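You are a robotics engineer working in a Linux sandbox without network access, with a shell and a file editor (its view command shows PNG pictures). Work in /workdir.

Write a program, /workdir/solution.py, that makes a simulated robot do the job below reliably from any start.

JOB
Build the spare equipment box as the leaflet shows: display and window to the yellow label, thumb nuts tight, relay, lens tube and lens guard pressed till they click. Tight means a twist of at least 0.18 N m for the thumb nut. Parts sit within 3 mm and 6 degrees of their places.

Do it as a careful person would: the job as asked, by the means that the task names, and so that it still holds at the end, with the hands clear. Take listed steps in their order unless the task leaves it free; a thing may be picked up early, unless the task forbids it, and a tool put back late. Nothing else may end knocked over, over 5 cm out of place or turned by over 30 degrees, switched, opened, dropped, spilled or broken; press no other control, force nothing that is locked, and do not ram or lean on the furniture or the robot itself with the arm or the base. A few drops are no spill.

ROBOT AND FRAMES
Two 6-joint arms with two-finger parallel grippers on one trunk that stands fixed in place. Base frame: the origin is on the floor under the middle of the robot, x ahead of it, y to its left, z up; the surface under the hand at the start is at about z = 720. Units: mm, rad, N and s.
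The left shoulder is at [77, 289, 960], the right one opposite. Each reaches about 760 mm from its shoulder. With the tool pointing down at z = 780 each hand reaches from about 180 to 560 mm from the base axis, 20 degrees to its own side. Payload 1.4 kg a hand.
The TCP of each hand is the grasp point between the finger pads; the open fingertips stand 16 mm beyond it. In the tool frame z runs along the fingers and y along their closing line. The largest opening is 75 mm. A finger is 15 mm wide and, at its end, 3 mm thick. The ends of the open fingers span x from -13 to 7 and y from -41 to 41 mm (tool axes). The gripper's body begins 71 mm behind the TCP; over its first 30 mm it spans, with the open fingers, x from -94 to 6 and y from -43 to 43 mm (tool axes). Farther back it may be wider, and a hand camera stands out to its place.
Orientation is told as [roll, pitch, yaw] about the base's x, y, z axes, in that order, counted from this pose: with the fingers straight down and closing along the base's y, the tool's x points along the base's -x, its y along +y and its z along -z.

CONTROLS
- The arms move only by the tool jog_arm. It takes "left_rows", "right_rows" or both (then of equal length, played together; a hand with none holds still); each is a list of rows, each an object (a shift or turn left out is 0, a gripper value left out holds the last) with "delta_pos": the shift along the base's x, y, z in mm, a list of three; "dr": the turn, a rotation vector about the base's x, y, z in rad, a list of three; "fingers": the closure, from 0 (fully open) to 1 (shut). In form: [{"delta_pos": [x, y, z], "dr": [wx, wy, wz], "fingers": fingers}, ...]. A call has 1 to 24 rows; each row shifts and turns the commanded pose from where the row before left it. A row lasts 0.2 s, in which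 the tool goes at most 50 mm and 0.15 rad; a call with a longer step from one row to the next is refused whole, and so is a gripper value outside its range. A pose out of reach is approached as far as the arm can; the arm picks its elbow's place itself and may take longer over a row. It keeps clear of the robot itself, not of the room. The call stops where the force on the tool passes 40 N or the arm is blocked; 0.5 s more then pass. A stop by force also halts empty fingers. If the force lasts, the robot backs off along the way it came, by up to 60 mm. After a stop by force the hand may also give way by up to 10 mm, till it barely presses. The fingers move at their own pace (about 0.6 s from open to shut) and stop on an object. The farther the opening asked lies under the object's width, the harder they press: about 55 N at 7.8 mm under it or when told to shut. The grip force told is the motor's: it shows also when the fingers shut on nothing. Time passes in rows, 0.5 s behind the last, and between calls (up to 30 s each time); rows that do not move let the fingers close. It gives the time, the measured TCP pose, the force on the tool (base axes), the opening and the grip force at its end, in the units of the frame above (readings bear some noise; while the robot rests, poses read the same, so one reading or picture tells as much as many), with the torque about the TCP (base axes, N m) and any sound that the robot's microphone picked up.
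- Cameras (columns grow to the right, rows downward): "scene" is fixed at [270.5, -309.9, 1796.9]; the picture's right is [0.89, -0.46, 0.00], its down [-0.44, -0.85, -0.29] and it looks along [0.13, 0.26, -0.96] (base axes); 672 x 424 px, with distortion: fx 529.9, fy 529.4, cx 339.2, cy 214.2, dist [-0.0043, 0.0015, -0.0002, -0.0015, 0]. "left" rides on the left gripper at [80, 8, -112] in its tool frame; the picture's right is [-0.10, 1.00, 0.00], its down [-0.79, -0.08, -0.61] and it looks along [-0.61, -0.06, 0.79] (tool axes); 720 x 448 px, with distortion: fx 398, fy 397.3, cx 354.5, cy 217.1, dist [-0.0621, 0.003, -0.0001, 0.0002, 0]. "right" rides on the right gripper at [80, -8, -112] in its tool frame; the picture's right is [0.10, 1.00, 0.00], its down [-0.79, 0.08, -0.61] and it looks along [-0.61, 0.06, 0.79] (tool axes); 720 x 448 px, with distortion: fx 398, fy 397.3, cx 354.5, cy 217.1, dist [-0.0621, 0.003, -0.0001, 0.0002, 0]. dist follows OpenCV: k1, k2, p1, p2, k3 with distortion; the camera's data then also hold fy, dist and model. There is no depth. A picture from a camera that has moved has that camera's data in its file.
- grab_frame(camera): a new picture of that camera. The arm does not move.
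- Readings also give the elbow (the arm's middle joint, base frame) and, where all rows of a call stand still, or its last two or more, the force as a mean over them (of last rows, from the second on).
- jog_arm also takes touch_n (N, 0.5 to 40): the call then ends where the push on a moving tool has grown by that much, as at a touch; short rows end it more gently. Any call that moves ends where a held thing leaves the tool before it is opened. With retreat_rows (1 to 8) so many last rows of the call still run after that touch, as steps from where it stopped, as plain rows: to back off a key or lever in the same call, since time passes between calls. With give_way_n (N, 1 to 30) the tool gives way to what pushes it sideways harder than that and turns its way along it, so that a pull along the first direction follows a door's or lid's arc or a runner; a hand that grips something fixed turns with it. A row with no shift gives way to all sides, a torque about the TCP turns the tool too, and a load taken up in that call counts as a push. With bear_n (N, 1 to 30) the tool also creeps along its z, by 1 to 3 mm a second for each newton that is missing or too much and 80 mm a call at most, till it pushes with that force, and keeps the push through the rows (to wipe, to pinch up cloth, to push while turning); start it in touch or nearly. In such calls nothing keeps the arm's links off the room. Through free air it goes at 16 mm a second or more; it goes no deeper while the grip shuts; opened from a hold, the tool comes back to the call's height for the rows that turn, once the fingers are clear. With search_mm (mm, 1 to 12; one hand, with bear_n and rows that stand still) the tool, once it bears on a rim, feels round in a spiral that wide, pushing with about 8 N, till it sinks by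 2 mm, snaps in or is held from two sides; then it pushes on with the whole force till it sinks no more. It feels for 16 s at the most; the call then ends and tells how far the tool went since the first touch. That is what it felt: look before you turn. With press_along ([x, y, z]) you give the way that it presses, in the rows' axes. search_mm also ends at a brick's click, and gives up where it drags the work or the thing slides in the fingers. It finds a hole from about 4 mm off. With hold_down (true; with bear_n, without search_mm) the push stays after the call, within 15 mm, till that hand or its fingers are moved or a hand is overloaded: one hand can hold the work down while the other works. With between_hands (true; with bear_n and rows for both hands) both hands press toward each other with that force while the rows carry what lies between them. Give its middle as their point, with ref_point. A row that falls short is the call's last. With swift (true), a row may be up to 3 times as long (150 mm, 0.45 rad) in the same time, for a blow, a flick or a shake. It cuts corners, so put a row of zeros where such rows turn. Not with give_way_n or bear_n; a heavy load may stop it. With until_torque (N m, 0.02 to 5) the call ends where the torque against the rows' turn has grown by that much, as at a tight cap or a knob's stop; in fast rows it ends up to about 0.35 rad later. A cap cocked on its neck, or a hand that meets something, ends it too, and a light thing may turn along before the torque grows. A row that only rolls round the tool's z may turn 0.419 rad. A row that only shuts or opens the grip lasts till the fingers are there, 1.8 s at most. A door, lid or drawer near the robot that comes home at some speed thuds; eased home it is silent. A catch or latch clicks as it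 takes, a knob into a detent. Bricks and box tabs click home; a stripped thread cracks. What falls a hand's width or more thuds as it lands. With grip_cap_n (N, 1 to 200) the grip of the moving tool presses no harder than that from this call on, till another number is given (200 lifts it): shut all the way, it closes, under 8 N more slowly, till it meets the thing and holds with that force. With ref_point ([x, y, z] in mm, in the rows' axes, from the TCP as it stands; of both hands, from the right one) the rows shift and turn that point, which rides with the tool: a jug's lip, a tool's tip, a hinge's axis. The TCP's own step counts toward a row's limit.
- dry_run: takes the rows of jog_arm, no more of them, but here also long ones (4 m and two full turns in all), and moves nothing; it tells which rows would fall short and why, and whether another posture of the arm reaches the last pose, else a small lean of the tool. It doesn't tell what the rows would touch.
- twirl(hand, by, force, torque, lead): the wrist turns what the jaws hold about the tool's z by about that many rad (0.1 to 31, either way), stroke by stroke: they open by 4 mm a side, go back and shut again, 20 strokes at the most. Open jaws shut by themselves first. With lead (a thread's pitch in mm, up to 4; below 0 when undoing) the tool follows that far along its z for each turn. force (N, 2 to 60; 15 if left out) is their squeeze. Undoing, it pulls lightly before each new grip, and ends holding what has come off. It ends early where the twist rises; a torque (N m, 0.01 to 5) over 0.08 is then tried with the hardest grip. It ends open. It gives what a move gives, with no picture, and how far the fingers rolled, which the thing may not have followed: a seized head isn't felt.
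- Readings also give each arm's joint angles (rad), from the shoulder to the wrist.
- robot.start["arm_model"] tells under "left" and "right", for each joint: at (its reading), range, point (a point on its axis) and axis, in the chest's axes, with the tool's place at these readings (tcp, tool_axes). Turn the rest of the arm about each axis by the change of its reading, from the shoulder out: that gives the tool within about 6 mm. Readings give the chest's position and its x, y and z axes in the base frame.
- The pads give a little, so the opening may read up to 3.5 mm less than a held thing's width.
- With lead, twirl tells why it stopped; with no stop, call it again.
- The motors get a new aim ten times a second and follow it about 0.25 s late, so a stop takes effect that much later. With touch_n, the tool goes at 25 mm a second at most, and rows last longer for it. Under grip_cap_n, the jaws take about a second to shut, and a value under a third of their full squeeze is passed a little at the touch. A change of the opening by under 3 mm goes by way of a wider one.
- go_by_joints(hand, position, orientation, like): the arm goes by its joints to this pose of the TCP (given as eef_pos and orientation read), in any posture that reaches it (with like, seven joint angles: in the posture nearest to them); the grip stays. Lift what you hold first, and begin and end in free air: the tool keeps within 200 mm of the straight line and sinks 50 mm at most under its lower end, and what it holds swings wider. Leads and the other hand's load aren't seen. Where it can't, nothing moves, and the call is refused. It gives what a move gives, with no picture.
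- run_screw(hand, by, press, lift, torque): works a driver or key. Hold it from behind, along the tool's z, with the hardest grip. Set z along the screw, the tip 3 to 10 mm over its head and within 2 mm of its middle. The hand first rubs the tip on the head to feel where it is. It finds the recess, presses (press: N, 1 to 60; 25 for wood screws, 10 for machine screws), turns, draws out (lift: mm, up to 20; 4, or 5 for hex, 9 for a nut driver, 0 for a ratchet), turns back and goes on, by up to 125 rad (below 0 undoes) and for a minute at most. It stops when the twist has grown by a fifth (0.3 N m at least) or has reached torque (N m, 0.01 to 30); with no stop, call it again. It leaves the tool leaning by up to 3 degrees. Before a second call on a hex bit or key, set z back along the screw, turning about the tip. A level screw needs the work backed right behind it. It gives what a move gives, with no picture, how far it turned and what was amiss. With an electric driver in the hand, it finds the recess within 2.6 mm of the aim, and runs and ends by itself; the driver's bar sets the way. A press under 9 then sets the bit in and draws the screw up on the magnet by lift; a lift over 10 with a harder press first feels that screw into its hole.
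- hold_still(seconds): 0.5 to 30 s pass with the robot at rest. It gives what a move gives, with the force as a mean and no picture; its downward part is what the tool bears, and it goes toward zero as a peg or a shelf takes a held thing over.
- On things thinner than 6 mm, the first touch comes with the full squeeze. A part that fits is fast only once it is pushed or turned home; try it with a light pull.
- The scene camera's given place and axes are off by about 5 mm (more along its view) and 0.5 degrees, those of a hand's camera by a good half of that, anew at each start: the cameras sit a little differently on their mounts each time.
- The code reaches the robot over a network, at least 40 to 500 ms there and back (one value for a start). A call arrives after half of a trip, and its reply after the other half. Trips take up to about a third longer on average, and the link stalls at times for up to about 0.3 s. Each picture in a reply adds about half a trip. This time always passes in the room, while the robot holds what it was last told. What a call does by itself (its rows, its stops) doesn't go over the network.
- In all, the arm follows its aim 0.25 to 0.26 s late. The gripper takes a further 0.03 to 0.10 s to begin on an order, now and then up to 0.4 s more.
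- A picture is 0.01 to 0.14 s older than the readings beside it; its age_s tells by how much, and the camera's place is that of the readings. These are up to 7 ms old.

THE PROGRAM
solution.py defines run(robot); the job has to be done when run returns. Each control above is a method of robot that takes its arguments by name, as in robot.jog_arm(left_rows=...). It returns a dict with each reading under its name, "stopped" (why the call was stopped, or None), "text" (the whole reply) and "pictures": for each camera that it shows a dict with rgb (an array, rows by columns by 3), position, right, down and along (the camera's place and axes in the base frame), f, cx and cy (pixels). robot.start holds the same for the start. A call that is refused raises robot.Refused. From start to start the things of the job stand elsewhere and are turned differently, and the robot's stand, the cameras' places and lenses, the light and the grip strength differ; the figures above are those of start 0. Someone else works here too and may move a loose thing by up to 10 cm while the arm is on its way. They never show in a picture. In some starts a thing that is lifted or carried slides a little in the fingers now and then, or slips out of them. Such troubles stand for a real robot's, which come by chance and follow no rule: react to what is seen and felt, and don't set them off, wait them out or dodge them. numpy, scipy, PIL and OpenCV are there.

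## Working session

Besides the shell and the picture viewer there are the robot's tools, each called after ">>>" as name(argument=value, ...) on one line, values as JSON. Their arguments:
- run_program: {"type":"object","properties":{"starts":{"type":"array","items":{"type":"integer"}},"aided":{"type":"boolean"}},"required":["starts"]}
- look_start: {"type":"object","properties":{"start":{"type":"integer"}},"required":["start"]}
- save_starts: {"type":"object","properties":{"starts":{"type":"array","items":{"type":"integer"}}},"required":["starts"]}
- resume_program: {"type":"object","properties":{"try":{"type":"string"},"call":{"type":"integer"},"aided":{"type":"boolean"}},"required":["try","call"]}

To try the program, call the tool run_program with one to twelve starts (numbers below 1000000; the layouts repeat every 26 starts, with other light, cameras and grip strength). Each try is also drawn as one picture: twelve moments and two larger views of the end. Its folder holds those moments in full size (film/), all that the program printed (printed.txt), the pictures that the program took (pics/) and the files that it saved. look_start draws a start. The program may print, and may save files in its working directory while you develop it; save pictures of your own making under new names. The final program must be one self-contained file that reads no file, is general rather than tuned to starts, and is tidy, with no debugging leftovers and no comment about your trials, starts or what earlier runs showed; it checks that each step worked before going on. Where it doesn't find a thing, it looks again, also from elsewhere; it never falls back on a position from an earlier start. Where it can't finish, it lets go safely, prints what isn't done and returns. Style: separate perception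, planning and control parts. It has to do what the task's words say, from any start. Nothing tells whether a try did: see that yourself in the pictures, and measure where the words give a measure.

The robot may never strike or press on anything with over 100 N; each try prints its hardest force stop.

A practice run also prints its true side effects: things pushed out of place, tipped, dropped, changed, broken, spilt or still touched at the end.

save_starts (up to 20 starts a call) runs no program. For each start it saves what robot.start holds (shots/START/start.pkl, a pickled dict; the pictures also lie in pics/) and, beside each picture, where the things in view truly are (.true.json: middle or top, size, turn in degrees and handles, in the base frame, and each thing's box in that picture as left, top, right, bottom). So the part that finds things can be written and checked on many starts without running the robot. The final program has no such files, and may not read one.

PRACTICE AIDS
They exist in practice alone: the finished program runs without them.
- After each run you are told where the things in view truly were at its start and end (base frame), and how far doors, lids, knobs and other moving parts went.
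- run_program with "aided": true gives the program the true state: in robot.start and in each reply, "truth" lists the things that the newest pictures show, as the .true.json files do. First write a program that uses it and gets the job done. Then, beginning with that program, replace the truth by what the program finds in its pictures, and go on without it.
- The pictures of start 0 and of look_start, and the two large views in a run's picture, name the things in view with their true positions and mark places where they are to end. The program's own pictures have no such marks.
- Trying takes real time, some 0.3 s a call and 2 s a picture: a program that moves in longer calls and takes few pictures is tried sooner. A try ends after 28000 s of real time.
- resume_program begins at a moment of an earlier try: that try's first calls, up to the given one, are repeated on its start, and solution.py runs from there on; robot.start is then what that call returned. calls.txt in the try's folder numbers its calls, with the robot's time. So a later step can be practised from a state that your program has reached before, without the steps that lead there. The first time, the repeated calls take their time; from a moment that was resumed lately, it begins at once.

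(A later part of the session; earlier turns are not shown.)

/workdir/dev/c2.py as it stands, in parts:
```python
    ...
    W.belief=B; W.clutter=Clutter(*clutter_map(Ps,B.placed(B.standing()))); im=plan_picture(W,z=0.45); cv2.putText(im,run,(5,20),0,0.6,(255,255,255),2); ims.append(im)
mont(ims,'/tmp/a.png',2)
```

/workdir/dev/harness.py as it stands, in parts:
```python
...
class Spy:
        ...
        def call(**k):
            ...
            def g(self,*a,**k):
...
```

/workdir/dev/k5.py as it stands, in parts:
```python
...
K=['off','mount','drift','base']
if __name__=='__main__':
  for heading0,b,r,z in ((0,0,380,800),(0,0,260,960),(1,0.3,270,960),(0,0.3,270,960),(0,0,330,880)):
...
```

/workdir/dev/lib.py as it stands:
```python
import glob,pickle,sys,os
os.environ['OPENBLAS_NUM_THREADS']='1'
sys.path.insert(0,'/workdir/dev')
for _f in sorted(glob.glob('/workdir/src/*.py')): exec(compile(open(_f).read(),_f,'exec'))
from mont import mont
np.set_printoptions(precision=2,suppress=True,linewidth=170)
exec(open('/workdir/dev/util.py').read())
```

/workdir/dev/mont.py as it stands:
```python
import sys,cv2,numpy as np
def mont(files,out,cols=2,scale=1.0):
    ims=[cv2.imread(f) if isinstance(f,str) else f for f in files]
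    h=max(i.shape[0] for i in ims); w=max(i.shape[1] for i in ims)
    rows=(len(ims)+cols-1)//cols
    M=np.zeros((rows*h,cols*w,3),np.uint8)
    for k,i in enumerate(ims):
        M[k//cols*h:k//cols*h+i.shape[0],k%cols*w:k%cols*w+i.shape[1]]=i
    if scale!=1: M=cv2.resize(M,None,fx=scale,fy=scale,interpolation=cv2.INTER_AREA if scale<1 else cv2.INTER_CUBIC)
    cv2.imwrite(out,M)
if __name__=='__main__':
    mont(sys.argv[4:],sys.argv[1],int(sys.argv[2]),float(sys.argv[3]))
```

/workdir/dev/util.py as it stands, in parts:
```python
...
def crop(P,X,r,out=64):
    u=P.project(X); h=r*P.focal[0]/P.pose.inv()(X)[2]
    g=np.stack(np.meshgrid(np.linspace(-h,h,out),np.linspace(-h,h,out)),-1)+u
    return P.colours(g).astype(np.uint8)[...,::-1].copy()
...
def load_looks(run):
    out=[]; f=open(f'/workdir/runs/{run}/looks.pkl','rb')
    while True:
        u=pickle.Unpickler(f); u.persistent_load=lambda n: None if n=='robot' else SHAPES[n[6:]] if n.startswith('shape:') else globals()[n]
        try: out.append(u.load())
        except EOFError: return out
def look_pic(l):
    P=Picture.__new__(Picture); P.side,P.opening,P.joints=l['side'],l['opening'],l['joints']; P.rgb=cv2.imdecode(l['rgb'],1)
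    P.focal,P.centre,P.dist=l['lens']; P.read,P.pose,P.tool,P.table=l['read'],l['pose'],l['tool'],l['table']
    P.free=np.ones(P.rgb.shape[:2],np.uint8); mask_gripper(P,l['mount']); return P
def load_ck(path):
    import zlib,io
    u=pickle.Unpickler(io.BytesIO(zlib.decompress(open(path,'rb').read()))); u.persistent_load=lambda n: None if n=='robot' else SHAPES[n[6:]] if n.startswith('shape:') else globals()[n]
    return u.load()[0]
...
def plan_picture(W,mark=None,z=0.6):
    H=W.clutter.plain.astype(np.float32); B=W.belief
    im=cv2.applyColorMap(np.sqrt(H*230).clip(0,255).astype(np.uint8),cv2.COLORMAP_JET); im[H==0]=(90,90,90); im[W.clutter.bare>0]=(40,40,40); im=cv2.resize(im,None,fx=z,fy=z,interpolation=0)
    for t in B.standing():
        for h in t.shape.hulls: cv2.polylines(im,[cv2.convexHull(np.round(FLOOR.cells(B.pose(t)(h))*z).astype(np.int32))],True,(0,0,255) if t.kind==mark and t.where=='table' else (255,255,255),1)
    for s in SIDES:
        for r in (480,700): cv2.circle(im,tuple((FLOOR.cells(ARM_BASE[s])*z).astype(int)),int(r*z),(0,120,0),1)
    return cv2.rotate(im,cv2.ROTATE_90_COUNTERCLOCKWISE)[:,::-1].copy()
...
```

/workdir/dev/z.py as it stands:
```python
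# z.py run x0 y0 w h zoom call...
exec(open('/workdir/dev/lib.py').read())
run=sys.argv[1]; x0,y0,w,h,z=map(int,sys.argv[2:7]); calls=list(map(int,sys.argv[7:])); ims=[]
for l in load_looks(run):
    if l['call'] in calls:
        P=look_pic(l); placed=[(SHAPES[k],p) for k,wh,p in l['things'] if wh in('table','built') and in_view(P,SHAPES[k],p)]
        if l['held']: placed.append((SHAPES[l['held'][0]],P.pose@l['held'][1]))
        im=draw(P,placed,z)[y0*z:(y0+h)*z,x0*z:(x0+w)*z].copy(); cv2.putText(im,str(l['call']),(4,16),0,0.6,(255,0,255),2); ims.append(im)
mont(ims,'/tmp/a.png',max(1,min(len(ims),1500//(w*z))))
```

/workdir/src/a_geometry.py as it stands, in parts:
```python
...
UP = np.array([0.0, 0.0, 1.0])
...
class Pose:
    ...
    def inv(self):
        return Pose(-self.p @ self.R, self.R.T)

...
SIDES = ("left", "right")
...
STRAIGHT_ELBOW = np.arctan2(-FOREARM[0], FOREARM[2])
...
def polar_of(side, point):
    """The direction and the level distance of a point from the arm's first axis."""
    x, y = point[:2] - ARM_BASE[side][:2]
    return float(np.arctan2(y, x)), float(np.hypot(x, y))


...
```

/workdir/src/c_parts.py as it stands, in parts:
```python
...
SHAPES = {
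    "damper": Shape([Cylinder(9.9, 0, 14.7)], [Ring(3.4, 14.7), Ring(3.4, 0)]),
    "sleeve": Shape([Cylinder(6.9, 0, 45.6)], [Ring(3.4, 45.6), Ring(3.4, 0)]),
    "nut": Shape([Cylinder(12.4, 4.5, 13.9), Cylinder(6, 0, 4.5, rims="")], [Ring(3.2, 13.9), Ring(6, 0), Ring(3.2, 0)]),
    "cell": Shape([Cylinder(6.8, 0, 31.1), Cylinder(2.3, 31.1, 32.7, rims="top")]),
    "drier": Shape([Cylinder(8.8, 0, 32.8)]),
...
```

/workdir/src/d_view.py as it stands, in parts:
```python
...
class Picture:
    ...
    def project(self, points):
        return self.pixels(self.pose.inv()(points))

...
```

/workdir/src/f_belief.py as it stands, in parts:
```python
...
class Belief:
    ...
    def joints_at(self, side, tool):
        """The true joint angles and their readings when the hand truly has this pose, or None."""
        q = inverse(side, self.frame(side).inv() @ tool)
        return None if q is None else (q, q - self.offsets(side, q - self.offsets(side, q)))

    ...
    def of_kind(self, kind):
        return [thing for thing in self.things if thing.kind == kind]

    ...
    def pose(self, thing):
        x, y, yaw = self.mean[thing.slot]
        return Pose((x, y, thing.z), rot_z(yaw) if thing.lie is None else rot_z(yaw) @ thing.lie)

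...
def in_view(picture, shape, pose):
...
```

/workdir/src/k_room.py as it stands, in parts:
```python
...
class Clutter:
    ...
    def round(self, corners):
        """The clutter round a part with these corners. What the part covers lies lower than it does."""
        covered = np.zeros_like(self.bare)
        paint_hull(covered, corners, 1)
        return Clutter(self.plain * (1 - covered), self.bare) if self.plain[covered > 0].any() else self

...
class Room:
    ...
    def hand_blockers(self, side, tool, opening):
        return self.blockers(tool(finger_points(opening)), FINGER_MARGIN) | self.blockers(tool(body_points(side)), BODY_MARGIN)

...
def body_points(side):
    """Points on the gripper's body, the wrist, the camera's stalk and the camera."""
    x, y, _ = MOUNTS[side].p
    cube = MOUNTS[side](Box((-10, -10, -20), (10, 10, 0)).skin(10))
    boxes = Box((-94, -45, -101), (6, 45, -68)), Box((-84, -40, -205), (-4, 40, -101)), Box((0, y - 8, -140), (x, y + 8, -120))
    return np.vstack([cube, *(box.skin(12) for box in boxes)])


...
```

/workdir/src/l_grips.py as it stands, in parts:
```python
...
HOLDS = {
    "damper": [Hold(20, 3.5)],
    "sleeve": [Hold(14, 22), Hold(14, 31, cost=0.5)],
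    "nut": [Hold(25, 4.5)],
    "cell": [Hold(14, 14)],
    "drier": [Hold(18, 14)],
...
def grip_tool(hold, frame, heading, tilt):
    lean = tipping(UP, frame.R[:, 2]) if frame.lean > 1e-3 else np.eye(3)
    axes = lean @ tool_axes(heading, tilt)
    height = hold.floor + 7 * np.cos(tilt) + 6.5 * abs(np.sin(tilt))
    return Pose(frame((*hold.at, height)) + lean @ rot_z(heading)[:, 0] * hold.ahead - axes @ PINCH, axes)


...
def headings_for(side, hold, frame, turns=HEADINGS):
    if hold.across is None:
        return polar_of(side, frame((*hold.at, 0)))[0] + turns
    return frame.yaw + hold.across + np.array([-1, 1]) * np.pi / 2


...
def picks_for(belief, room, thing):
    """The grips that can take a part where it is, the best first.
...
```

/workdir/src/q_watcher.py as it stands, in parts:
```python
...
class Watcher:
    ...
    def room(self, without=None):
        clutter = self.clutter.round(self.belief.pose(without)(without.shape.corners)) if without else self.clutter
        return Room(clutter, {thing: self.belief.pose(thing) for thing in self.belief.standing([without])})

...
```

```bash
cd /workdir; ls runs/032_start85/ck runs/032_start71/ck; cat > dev/t2.py <<'E'
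exec(open('/workdir/dev/lib.py').read())
import glob
def gs(g): return f"{g.side} t{np.degrees(g.tilt):.0f} h{np.degrees(g.heading):.0f} fl{g.hold.floor:.1f} ah{g.hold.ahead} c{g.cost:.1f} {[getattr(b,'kind',b) for b in g.blockers]}"
for run,kind in (('032_start85','guard'),('032_start71','relay'),('032_start87','sleeve')):
    W=load_ck(glob.glob(f'/workdir/runs/{run}/ck/*survey*')[0]); B=W.belief
    reach=lambda t:min(polar_of(s,B.pose(t).p)[1] for s in SIDES)
    t=max(B.of_kind(kind),key=reach); pose=B.pose(t); room=W.room(t); print(run,kind,pose.p,np.degrees(pose.yaw),reach(t))
    print([gs(g) for g in picks_for(B,room,t)[:6]])
    side=min(SIDES,key=lambda s:polar_of(s,pose.p)[1])
    for hold in HOLDS[kind]:
      for tilt in np.radians([46,50,52,54,56,58,60,62,66]):
        for heading in headings_for(side,hold,pose,np.array([0.0])):
            tool=grip_tool(hold,pose,heading,tilt); f=B.joints_at(side,tool)
            print('  ',hold.width,round(np.degrees(tilt)),round(np.degrees(heading)),f and (np.round(f[0][2]-STRAIGHT_ELBOW,2),np.round(f[1][2]-STRAIGHT_ELBOW,2),f[1].round(2)),[getattr(b,'kind',b) for b in room.hand_blockers(side,tool,hold.width+20)], 'low',round(tool(body_points(side))[:,2].min()-720,1)) if f else None
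E
python dev/t2.py
```

```text
runs/032_start71/ck:
0062_survey.z
0094_hood.z
0182_plate.z
0199_sleeve.z
0214_drier.z
0231_damper.z
0472_cell.z

runs/032_start85/ck:
0062_survey.z
0161_nut.z
0179_sleeve.z
0197_damper.z
0282_cell.z
0282_drier.z
0293_relay.z
0331_gauge.z
0331_guard.z
0368_hood.z
0389_tube.z
032_start85 guard [720.87  57.04 720.  ] -0.0024418048094405915 704.1143448884752
['left t54 h-12 fl4.2 ah-5.0 c9.0 []', 'left t52 h-12 fl4.2 ah-5.0 c9.8 []', 'left t54 h-4 fl4.2 ah-5.0 c9.9 []']
   26 54 -20 (np.float64(0.29), np.float64(0.3), array([-0.35,  1.5 ,  0.54,  0.14,  0.01,  0.04])) ['fixed'] low 8.4
   26 56 -20 (np.float64(0.42), np.float64(0.43), array([-0.35,  1.46,  0.67,  0.02,  0.01,  0.04])) ['fixed'] low 2.5
   26 58 -20 (np.float64(0.51), np.float64(0.52), array([-0.35,  1.43,  0.76, -0.07,  0.01,  0.04])) ['fixed'] low -3.3
   26 60 -20 (np.float64(0.58), np.float64(0.59), array([-0.35,  1.41,  0.83, -0.16,  0.01,  0.04])) ['fixed'] low -9.1
   26 62 -20 (np.float64(0.64), np.float64(0.65), array([-0.35,  1.39,  0.89, -0.24,  0.01,  0.04])) ['fixed'] low -14.9
   26 66 -20 (np.float64(0.74), np.float64(0.74), array([-0.35,  1.38,  0.98, -0.39,  0.01,  0.04])) ['fixed'] low -26.4
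032_start71 relay [707.42 -16.63 720.  ] 25.302429921840822 706.7167536718084
["right t58 h25 fl21.1 ah0.0 c13.1 ['bracket']", "right t56 h25 fl21.1 ah0.0 c13.1 ['bracket']", "right t60 h25 fl21.1 ah0.0 c13.2 ['bracket']", "right t54 h25 fl21.1 ah0.0 c13.6 ['bracket']", "right t52 h25 fl21.1 ah0.0 c14.4 ['bracket']", "right t56 h25 fl21.1 ah-5.0 c17.9 ['bracket']"]
   18 52 25 (np.float64(0.26), np.float64(0.27), array([ 0.42,  1.49,  0.51,  0.2 , -0.01,  0.06])) ['bracket'] low 24.5
   18 54 25 (np.float64(0.41), np.float64(0.41), array([ 0.41,  1.43,  0.65,  0.08, -0.01,  0.06])) ['bracket'] low 18.9
   18 56 25 (np.float64(0.51), np.float64(0.51), array([ 0.41,  1.39,  0.75, -0.02, -0.01,  0.06])) ['bracket'] low 13.0
   18 58 25 (np.float64(0.59), np.float64(0.59), array([ 0.41,  1.37,  0.83, -0.11, -0.01,  0.06])) ['bracket'] low 7.2
   18 60 25 (np.float64(0.65), np.float64(0.66), array([ 0.41,  1.35,  0.9 , -0.2 , -0.01,  0.06])) ['fixed', 'bracket'] low 1.4
   18 62 25 (np.float64(0.71), np.float64(0.71), array([ 0.41,  1.34,  0.95, -0.28, -0.02,  0.06])) ['fixed', 'bracket'] low -4.4
   18 66 25 (np.float64(0.8), np.float64(0.8), array([ 0.41,  1.33,  1.04, -0.43, -0.02,  0.06])) ['fixed', 'bracket'] low -15.9
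032_start87 sleeve [788.41 159.91 720.  ] -0.0036980075045076615 741.7581719169277
[]
```

```bash
cd /workdir; cat > dev/crops.py <<'E'
# crops.py run kind call... : crops round the believed pose of a kind (nearest to the picture's middle), with the model's top marked
exec(open('/workdir/dev/lib.py').read())
def crops(run,kind,lo,hi,out=150,r=None):
    ims=[]; L=load_looks(run)
    for n,l in enumerate(L):
        if lo<=l['call']<=hi:
            P=look_pic(l); later=next((m for m in L[n:] if any(k==kind and w in('table','built') for k,w,p in m['things'])),l)
            for k,w,p in later['things']:
                if k==kind and in_view(P,SHAPES[k],p):
                    X=p(SHAPES[k].middle); u=P.project(X)
                    if 20<u[0]<700 and 20<u[1]<430 and P.free[int(u[1]),int(u[0])]:
                        im=cv2.convertScaleAbs(crop(P,X,r or SHAPES[k].reach*1.5,out),alpha=1.2); h=(r or SHAPES[k].reach*1.5)*P.focal[0]/P.pose.inv()(X)[2]
                        v=(P.project(p(SHAPES[k].height*1.25*UP))-u)/h*out/2+out/2; cv2.circle(im,tuple(int(a) for a in v),3,(255,0,255),-1)
                        cv2.putText(im,f"{l['call']} L{np.degrees(p.lean):.0f}",(2,12),0,0.4,(255,0,255),1); ims.append(im)
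    return ims
if __name__=='__main__':
    ims=[]
    for a in sys.argv[1:]:
        run,kind,lo,hi=a.split(':'); ims+=crops(run,kind,int(lo),int(hi))
    mont(ims[:60],'/tmp/a.png',10)
E
python dev/crops.py 032_start65:relay:116:260 032_start69:relay:218:280
```

```text
(no output)
```

View /tmp/a.png

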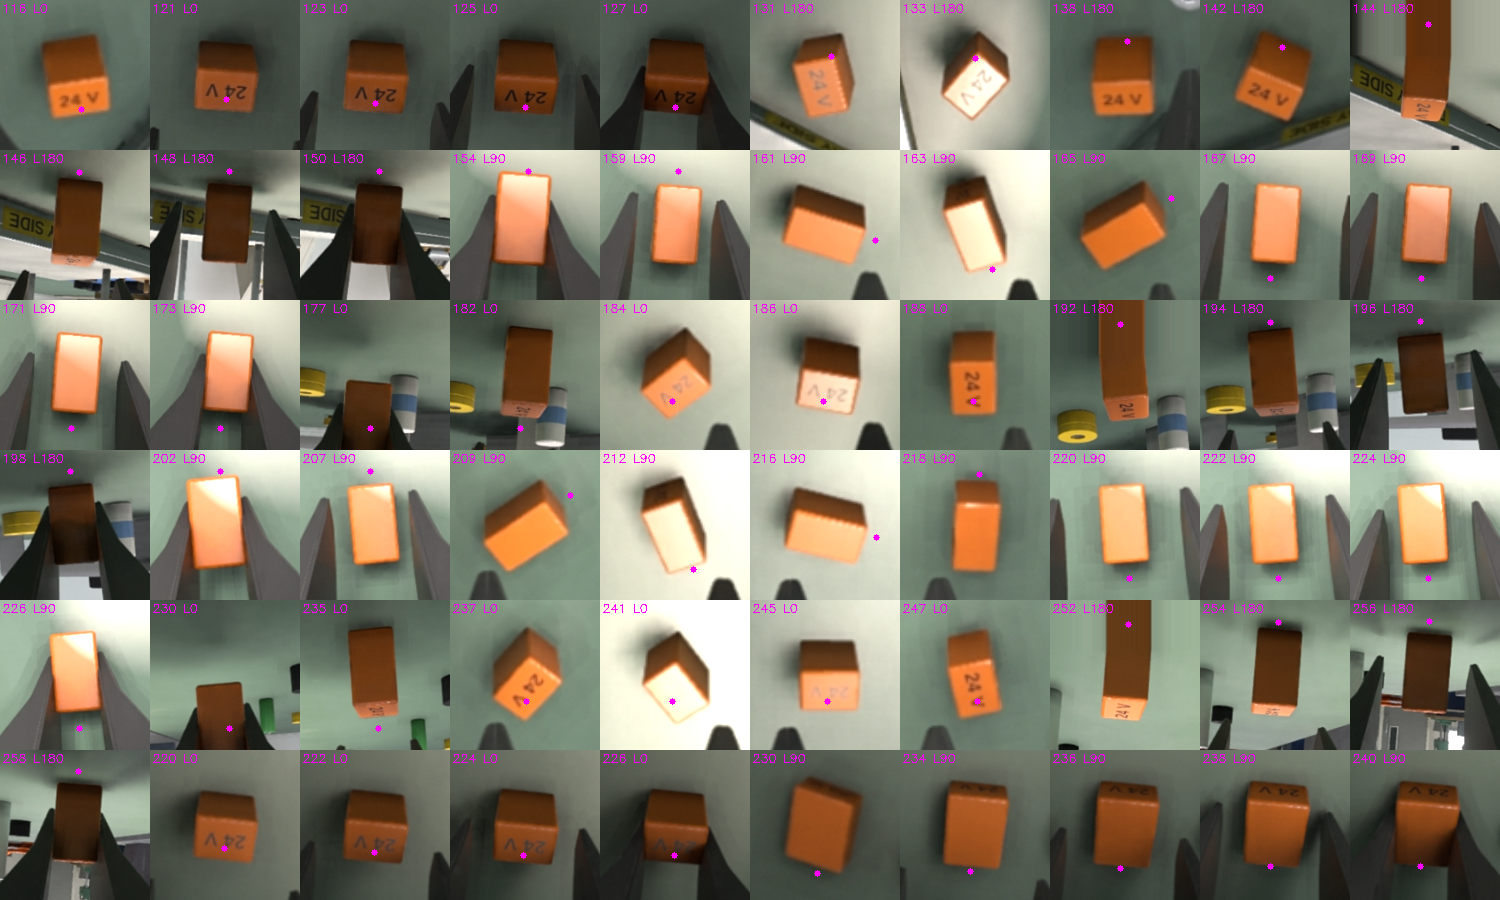

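```bash
cd /workdir; python - <<'E'
import sys; sys.argv=['x']; __name__='y'
exec(open('/workdir/dev/crops.py').read())
ims=[]
for run,kind,lo,hi,n in (('032_start85','cell',200,282,20),('032_start81','cell',244,298,10),('032_start87','drier',140,182,10),('032_start70','drier',295,340,10),('032_start69','tube',160,220,10),('032_start67','tube',320,352,10)):
    c=crops(run,kind,lo,hi); ims+=[c[i] for i in np.linspace(0,len(c)-1,n).astype(int)]
mont(ims,'/tmp/a.png',10)
for run in ('032_start67','032_start69','032_start70','032_start87'):
    L=load_looks(run); seen={}
    for l in L:
        for t in l['truth']:
            if t['name'] in('lens tube','drier cartridge','damper','relay') : seen.setdefault((t['name'],tuple(np.round(np.array(t['centre'][:2])/5)*5),t['tilt']),l['call'])
    print(run,[(k[0][:6],k[2],v) for k,v in seen.items() if v>62])
E
```

```text
032_start67 [('damper', 0, 91), ('damper', 0, 172), ('relay', 90, 312), ('lens t', 90, 328), ('lens t', 179, 342), ('lens t', 180, 347)]
032_start69 [('damper', 1, 75), ('damper', 0, 80), ('damper', 0, 384)]
032_start70 [('drier ', 1, 73), ('drier ', 0, 78), ('drier ', 0, 127), ('drier ', 90, 302), ('drier ', 1, 325), ('drier ', 0, 330), ('damper', 90, 352), ('damper', 90, 374), ('damper', 0, 396), ('damper', 0, 401)]
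032_start87 [('drier ', 90, 150), ('drier ', 0, 170), ('drier ', 0, 175), ('damper', 0, 206)]
```

View /tmp/a.png

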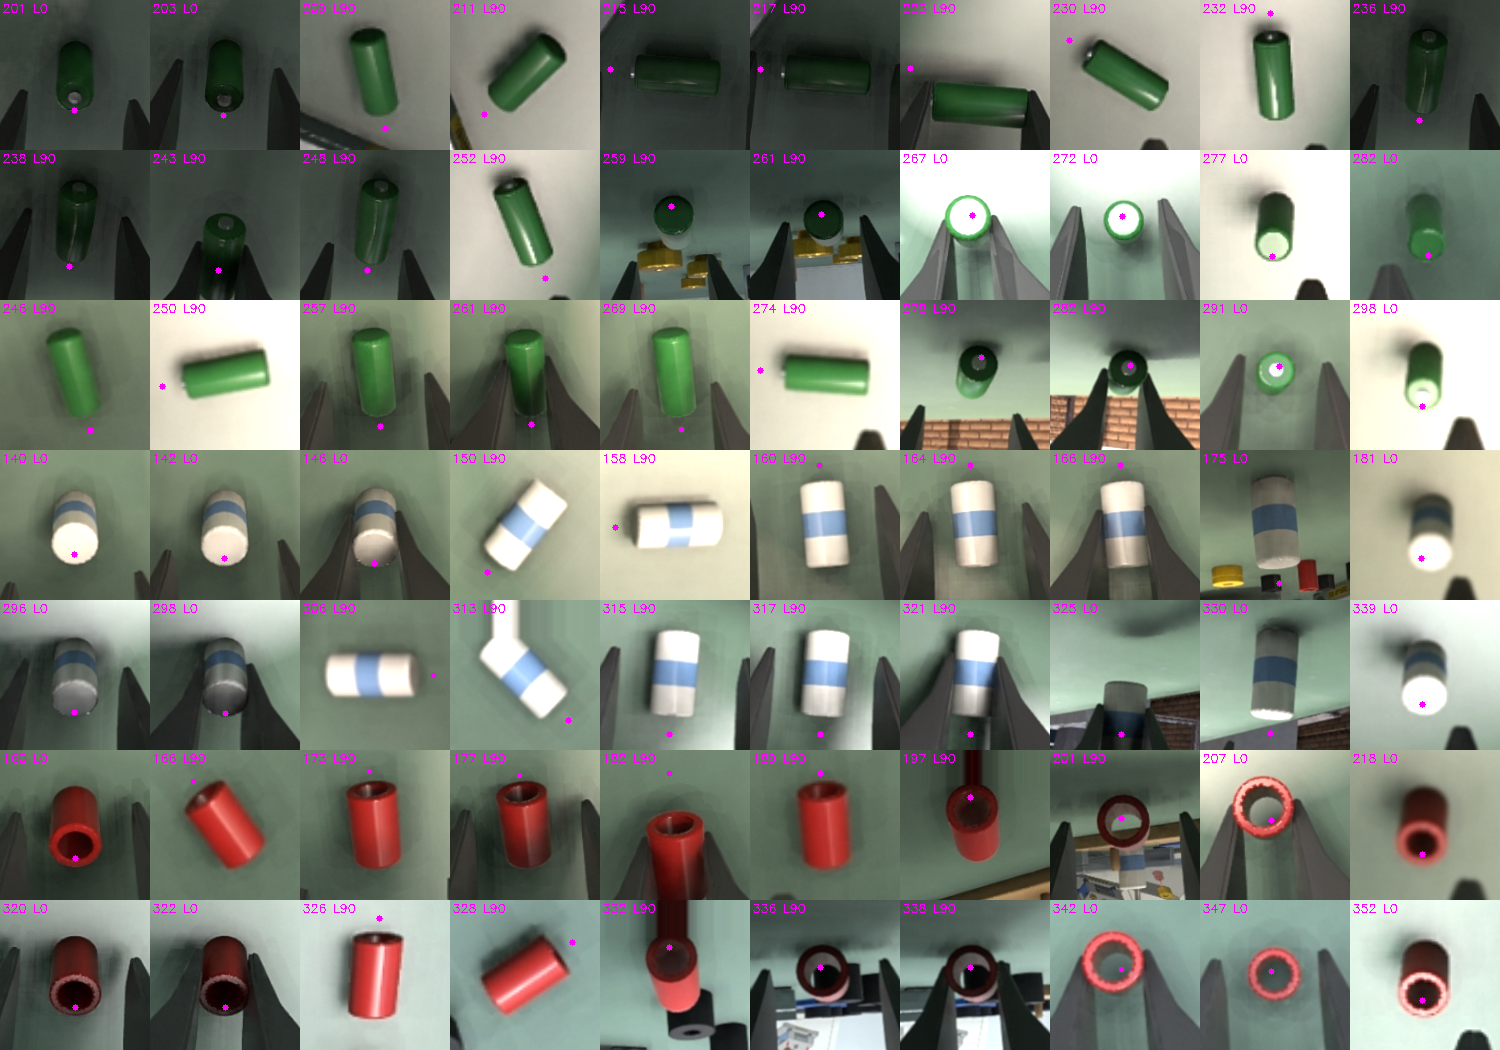

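```bash
cd /workdir; python - <<'E'
import sys; sys.argv=['x']; __name__='y'
exec(open('/workdir/dev/crops.py').read())
ims=[]
for run,kind,lo,hi,n in (('032_start69','gauge',402,445,16),('032_start66','gauge',128,260,16),('032_start77','gauge',122,170,8)):
    c=crops(run,kind,lo,hi,185); ims+=[c[i] for i in np.linspace(0,len(c)-1,n).astype(int)]
mont(ims,'/tmp/b.png',8)
E
python dev/z.py 032_start71 0 0 720 448 1 110 112 114 118 120
```

```text
(no output)
```

View /tmp/b.png

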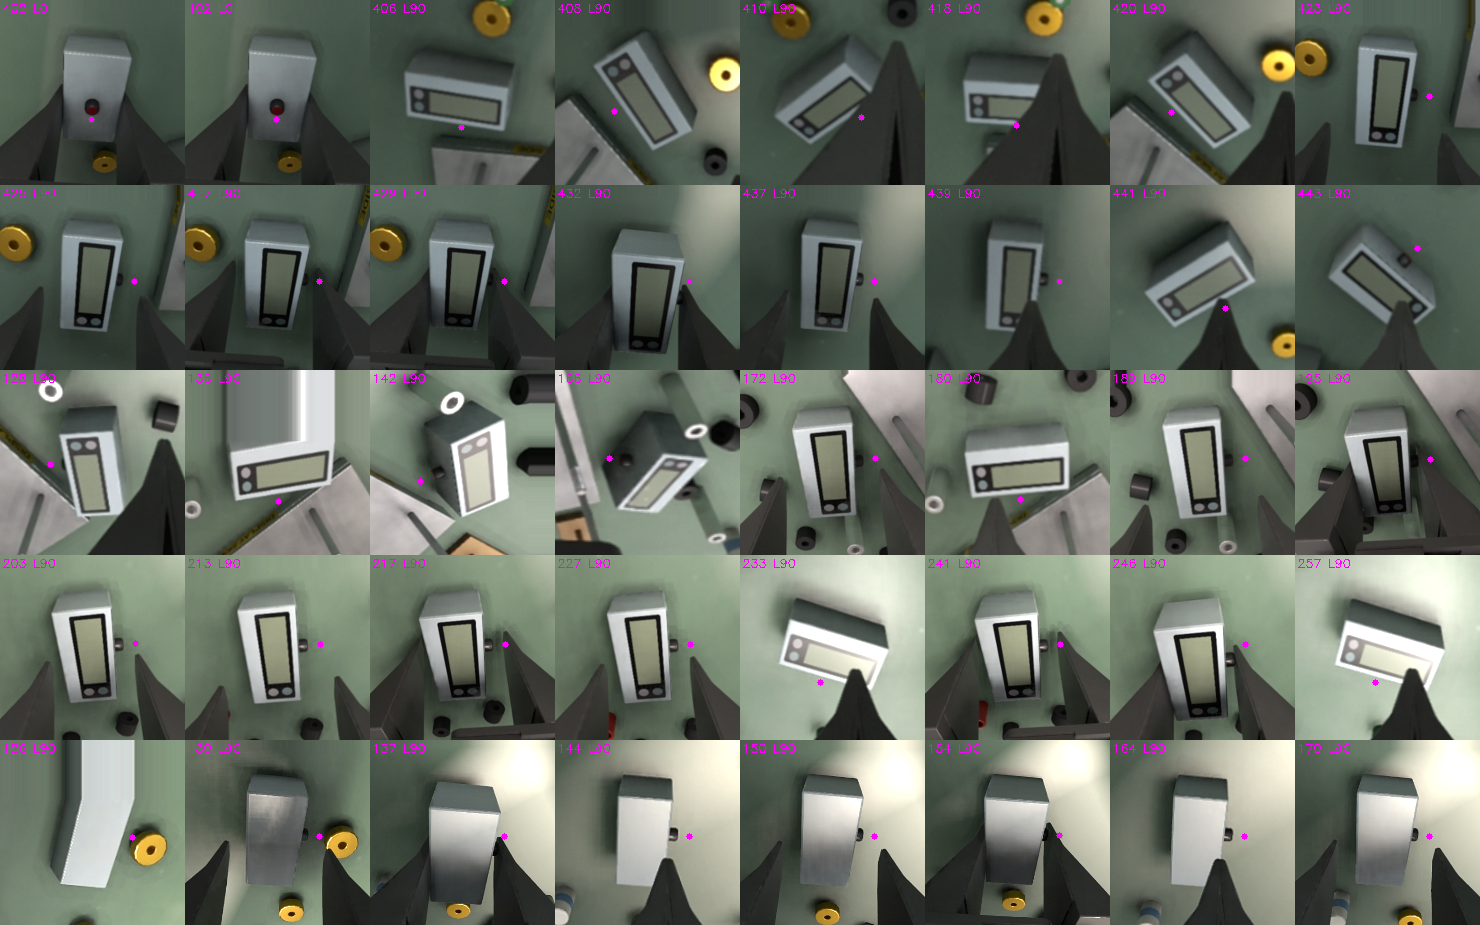

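View /tmp/a.png

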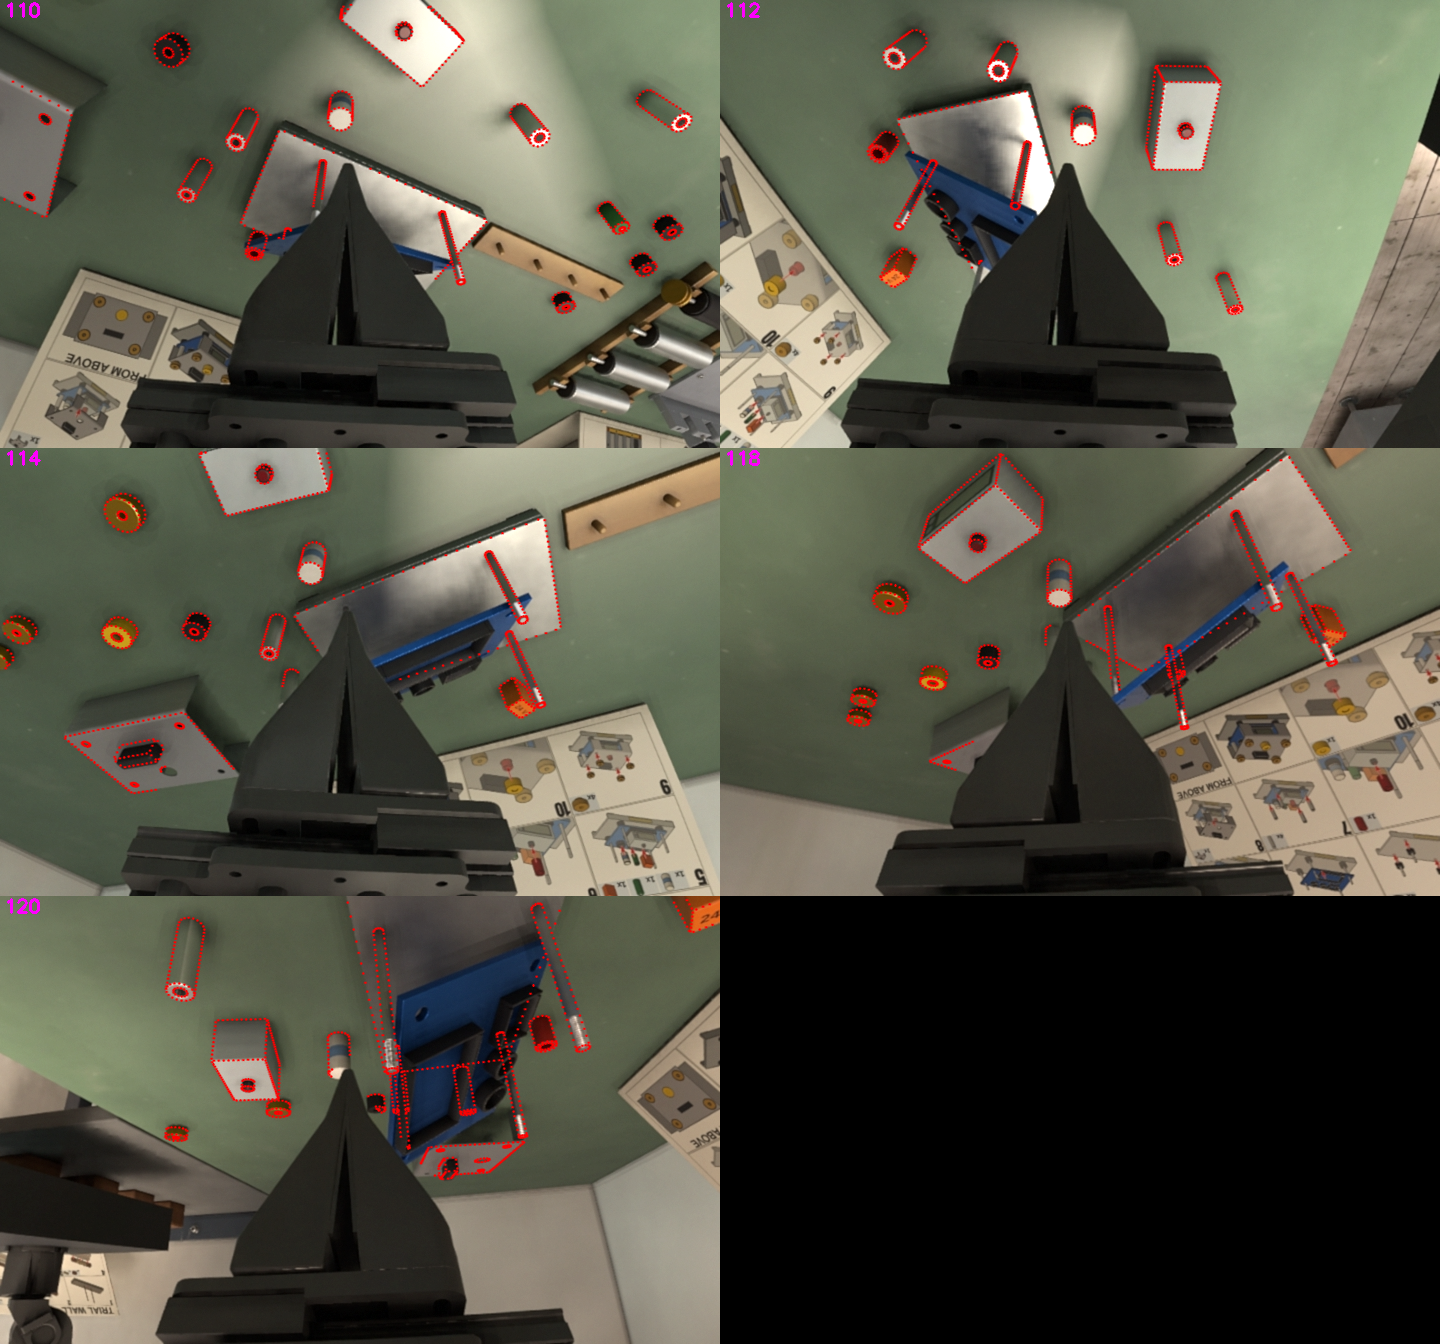

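```bash
cd /workdir; grep -aE "^\[(84[3-9]|85[0-9]|86[0-5]) " runs/032_start87/log.txt | cut -c1-260; cat > dev/t3.py <<'E'
exec(open('/workdir/dev/lib.py').read())
import glob
def gs(g): return f"{g.side} w{g.hold.width:.0f} t{np.degrees(g.tilt):.0f} h{np.degrees(g.heading):.0f} fl{g.hold.floor:.1f} ah{g.hold.ahead} c{g.cost:.1f} {[getattr(b,'kind',b) for b in g.blockers]}"
ims=[]
for run,kind in (('032_start87','relay'),('032_start67','relay'),('032_start85','tube'),('032_start87','cell')):
    W=load_ck(glob.glob(f'/workdir/runs/{run}/ck/*{kind}*')[0]); B=W.belief
    t=B.of_kind(kind)[0]; pose=B.pose(t); room=W.room(t); print(run,kind,pose.p,np.degrees(pose.yaw),[polar_of(s,pose.p) for s in SIDES])
    print([gs(g) for g in picks_for(B,room,t)[:6]]); ims.append(plan_picture(W,kind,0.55))
mont(ims,'/tmp/a.png',2)
E
python dev/t3.py
```

```text
[843 1834s]       look nut#18:0.80/37[0.1 1. ] nut#19:0.63/49[0.2 1.6] gauge#6:0.69/9[-0.1  0.8] | low:  tool [ 388.3 -491.6  948.7]
[843 1834s]     LOCATE cell#8 30 w0.32 (array([ 505.4, -320.5,  726.8]), 'lean90') true ([506.0, -320.0, 727.0], [717.0, 736.0], 90) 8.0s
[843 1834s]     adopt cell#8 P([ 506.2 -304.2  726.8] y-93 LEAN90) [pic pic pic pic pic pic]
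[843 1834s]      face cell#8 [pic pic pic pic pic pic]
[843 1834s] righting M(cell#8 G(right w13.600000000000023 t-38 h-93 o34 c3.0 at[ 504. -327.  738.] ) -> P([ 506. -308.  720.] y-1) h-1) 9
[843 1834s] carry M(cell#8 G(right w13.600000000000023 t-38 h-93 o34 c3.0 at[ 504. -327.  738.] ) -> P([ 506. -308.  720.] y-1) h-1)
[843 1834s]  pick cell#8 G(right w13.600000000000023 t-38 h-93 o34 c3.0 at[ 504. -327.  738.] )
[843 1834s]   park left
[844 1848s]     ~ jog_a r 21 [ 114.9  165.7 -165.4]  at [502.8, -333.6, 791.5] F [-4.7, 1.7, 1.4] M [-0.05, -0.01, 0.03] op 33.7  
[845 1848s]     look cell#8:0.56/59[-0.3 15.7] gauge#6:0.69/118[-0.1  0.8] nut#17:0.45/49[-171.1  -68.8] hood#15:0.84/27[0.  1.1] | low:  tool [ 505.1 -327.8  787.4]
[846 1849s]     ~ jog_a r 3 [ -0.7   1.2 -32.5]  at [503.2, -334.0, 757.9] F [-5.9, 3.0, 1.7] M [0.0, -0.01, -0.05] op 33.7  
[847 1849s]     look cell#8:0.56/69[-0.3 15.9] gauge#6:0.68/139[-0.1  0.8] nut#17:0.69/5[-171.1  -68.8] | low:  tool [ 505.5 -327.8  754. ]
[848 1851s]     ~ jog_a r 2 [ -0.5   0.7 -15.5]  at [501.8, -334.6, 743.0] F [-5.2, 3.0, 1.8] M [0.03, 0.02, -0.03] op 33.7  
[849 1851s]     look cell#8:0.62/75[-0.3 15.9] gauge#6:0.67/152[-0.1  0.8] | low:  tool [ 504.1 -327.3  739.2]
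[850 1852s]     ~ jog_a r 2 [0. 0. 0.]  at [502.3, -334.1, 742.9] F [3.1, -0.9, 0.6] M [-0.06, 0.0, 0.01] op 12.6  
[851 1852s]     look cell#8:0.51/35[ 0.5 15.2] gauge#6:0.67/165[-0.1  0.8] | low:  tool [ 504.4 -327.2  738.7]
[852 1854s]     ~ jog_a r 2 [ 0.1 -0.  19.9]  at [502.2, -332.9, 760.8] F [3.8, -1.9, -2.1] M [0.0, -0.06, 0.03] op 12.6  
[852 1854s]  put_down M(cell#8 G(right w13.600000000000023 t-38 h-93 o34 c3.0 at[ 504. -327.  738.] ) -> P([ 506. -308.  720.] y-1) h-1)
[852 1854s]   park left
[853 1860s]     ~ jog_a r 24 [-0.9 22.6 17.7]  at [500.4, -310.6, 779.7] F [5.1, -0.6, -3.4] M [0.05, 0.04, 0.03] op 12.6  
[854 1863s]     ~ jog_a r 14 [-9.1  0.1 -4.2]  at [491.2, -309.8, 776.8] F [-2.7, -0.3, 2.0] M [0.02, 0.07, 0.04] op 12.6  
[855 1863s]     look gauge#6:0.30/174[-0.1  0.8] nut#17:0.44/26[-171.   -68.8] hood#15:0.45/41[0.  1.1] bracket#0:0.62/171[0.4 0.8] | low:  tool [ 493.7 -309.7  766.4]
[855 1863s]     held P([ 504.9 -310.1  744.3] y-2 LEAN13) true [507.0, -311.0] [741.0, 775.0] yaw -27.0 tilt 179 [([562.0, -135.0], -88.0)]
[856 1865s]     ~ jog_a r 6 [ -5.3   2.2 -19.4]  at [487.2, -307.5, 762.6] F [-1.2, 0.2, 10.9] M [0.03, 1.69, -0.06] op 12.6 stopped in row 6 (right hand): the force on the tool passed its limit at 46 N (the readings are from after the stop); the commanded pos
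[856 1865s]   TROUBLE the right hand did not get to its place: stopped in row 6 (right hand): the force on the tool passed its limit at 46 N (the readings are from after the stop); the commanded pose is now the measured one
[856 1865s] GAVE UP cell the right hand did not get to its place: stopped in row 6 (right hand): the force on the tool passed its limit at 46 N (the readings are from after the stop); the commanded pose is now the measured one
[856 1865s] RESULT cell None P([ 505.5 -303.8  726.8] y-93 LEAN90) ([506.0, -308.0, 746.0], 170)
[856 1865s] CHECKPOINT cell real 3544s cpu 570s pics 368
[857 1867s]   ~ jog_a r 2 [-0.1  0.  15.1]  at [486.8, -308.3, 776.8] F [1.1, 0.5, -2.9] M [0.03, -0.06, -0.02] op 12.6  stops so far: 1, the hardest at 46 N
[857 1867s] set_aside right
[857 1867s]  put_down M(cell#8 G(right w13.600000000000023 t-38 h-93 o34 c3.0 at[ 504. -324.  743.] ) -> P([ 506.4 -292.1  733.5] y-91 LEAN103) h-91)
[857 1867s]   park left
[858 1872s]     ~ jog_a r 24 [18.6  1.9  3.6]  at [506.0, -306.3, 780.3] F [-4.5, 1.6, 1.1] M [-0.05, 0.03, -0.04] op 12.6  stops so far: 1, the hardest at 46 N
[859 1876s]     ~ jog_a r 17 [ -1.  -12.4 -11.7]  at [504.7, -318.9, 770.9] F [0.4, -0.5, 0.6] M [-0.02, 0.03, 0.04] op 12.6  stops so far: 1, the hardest at 46 N
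[860 1876s]     look gauge#6:0.68/137[-0.1  0.8] nut#17:0.43/60[-171.1  -68.9] hood#15:0.92/18[0.  1.1] bracket#0:0.82/28[0.4 0.8] | low:  tool [ 507.  -311.8  767. ]
[860 1876s]     held P([ 507.5 -286.3  751. ] y-91 LEAN102) true [507.0, -304.0] [746.0, 764.0] yaw -180.0 tilt 91 [([562.0, -135.0], -88.0)]
[861 1878s]     ~ jog_a r 2 [ -1.2  -6.3 -13.8]  at [503.0, -324.1, 757.5] F [-2.1, 1.7, 0.3] M [-0.01, 0.02, 0.01] op 12.6  stops so far: 1, the hardest at 46 N
[862 1879s]     ~ jog_a r 2 [ 0.4  0.4 -5.1]  at [503.8, -323.5, 750.4] F [-2.7, 1.1, 1.1] M [-0.04, 0.01, 0.04] op 12.6  stops so far: 1, the hardest at 46 N
[863 1880s]     ~ jog_a r 2 [0. 0. 0.]  at [503.9, -323.4, 750.7] F [-1.1, 0.9, 0.1] M [0.01, 0.0, 0.01] op 23.6  stops so far: 1, the hardest at 46 N
[864 1881s]     ~ jog_a r 3 [ 0.1  0.5 26.2]  at [503.5, -323.4, 776.5] F [6.9, -2.3, -2.7] M [0.03, 0.0, -0.03] op 23.6  stops so far: 1, the hardest at 46 N
[865 1881s]     look cell#8:0.43/77[-0.5 16.8] gauge#6:0.70/129[-0.1  0.8] nut#17:0.44/59[-171.1  -68.8] hood#15:0.91/19[0.  1.1] | low:  tool [ 505.4 -316.6  771.7]
[865 1881s]   seek cell#8 60.00
[865 1881s]    park left
032_start87 relay [ 673.53 -106.77  731.55] -179.55188235075263 [(-0.5854652480276117, 736.1275842019546), (0.30510683921806286, 643.2372802370396)]
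["right w17 t35 h0 fl14.1 ah0.0 c12.3 ['bracket']", "right w17 t41 h0 fl14.1 ah0.0 c12.4 ['bracket']", "right w17 t46 h0 fl14.1 ah0.0 c12.7 ['bracket']", "right w17 t50 h0 fl14.1 ah0.0 c12.9 ['bracket']", "right w17 t52 h0 fl14.1 ah0.0 c13.0 ['bracket']", "right w17 t54 h0 fl14.1 ah0.0 c13.1 ['bracket']"]
032_start67 relay [ 655.81 -173.92  728.65] -75.65594419309463 [(-0.6719485048563286, 761.3066704433271), (0.20853178450974788, 608.9997708033326)]
["right w23 t35 h14 fl8.3 ah0.0 c11.9 ['bracket']", "right w23 t41 h14 fl8.3 ah0.0 c12.2 ['bracket']", "right w23 t46 h14 fl8.3 ah0.0 c12.5 ['bracket']", "right w23 t50 h14 fl8.3 ah0.0 c12.7 ['bracket']", "right w23 t52 h14 fl8.3 ah0.0 c12.8 ['bracket']", "right w23 t54 h14 fl8.3 ah0.0 c12.9 ['bracket']"]
032_start85 tube [ 663.73 -107.37  747.1 ] -147.92556172542035 [(-0.5935792366055991, 728.311529576168), (0.3088596910078121, 633.71642908306)]
["right w16 t35 h32 fl6.6 ah0.0 c12.0 ['bracket']", "right w16 t41 h32 fl6.6 ah0.0 c12.4 ['bracket']", "right w16 t46 h32 fl6.6 ah0.0 c12.6 ['bracket']", "right w16 t50 h32 fl6.6 ah0.0 c12.9 ['bracket']", "right w16 t52 h32 fl6.6 ah0.0 c13.0 ['bracket']", "right w16 t54 h32 fl6.6 ah0.0 c13.1 ['bracket']"]
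032_start87 cell [ 505.53 -303.76  726.8 ] -92.75840662373993 [(-0.9350703632475658, 750.3519010989293), (-0.00844770552048048, 445.54620128322256)]
['right w14 t0 h87 fl2.0 ah0.0 c0.7 []', 'right w14 t0 h-93 fl2.0 ah0.0 c0.7 []', 'right w14 t10 h-93 fl2.0 ah0.0 c1.4 []', 'right w14 t10 h87 fl2.0 ah0.0 c1.4 []', 'right w14 t20 h-93 fl2.0 ah0.0 c2.2 []', 'right w14 t20 h87 fl2.0 ah0.0 c2.2 []']
```

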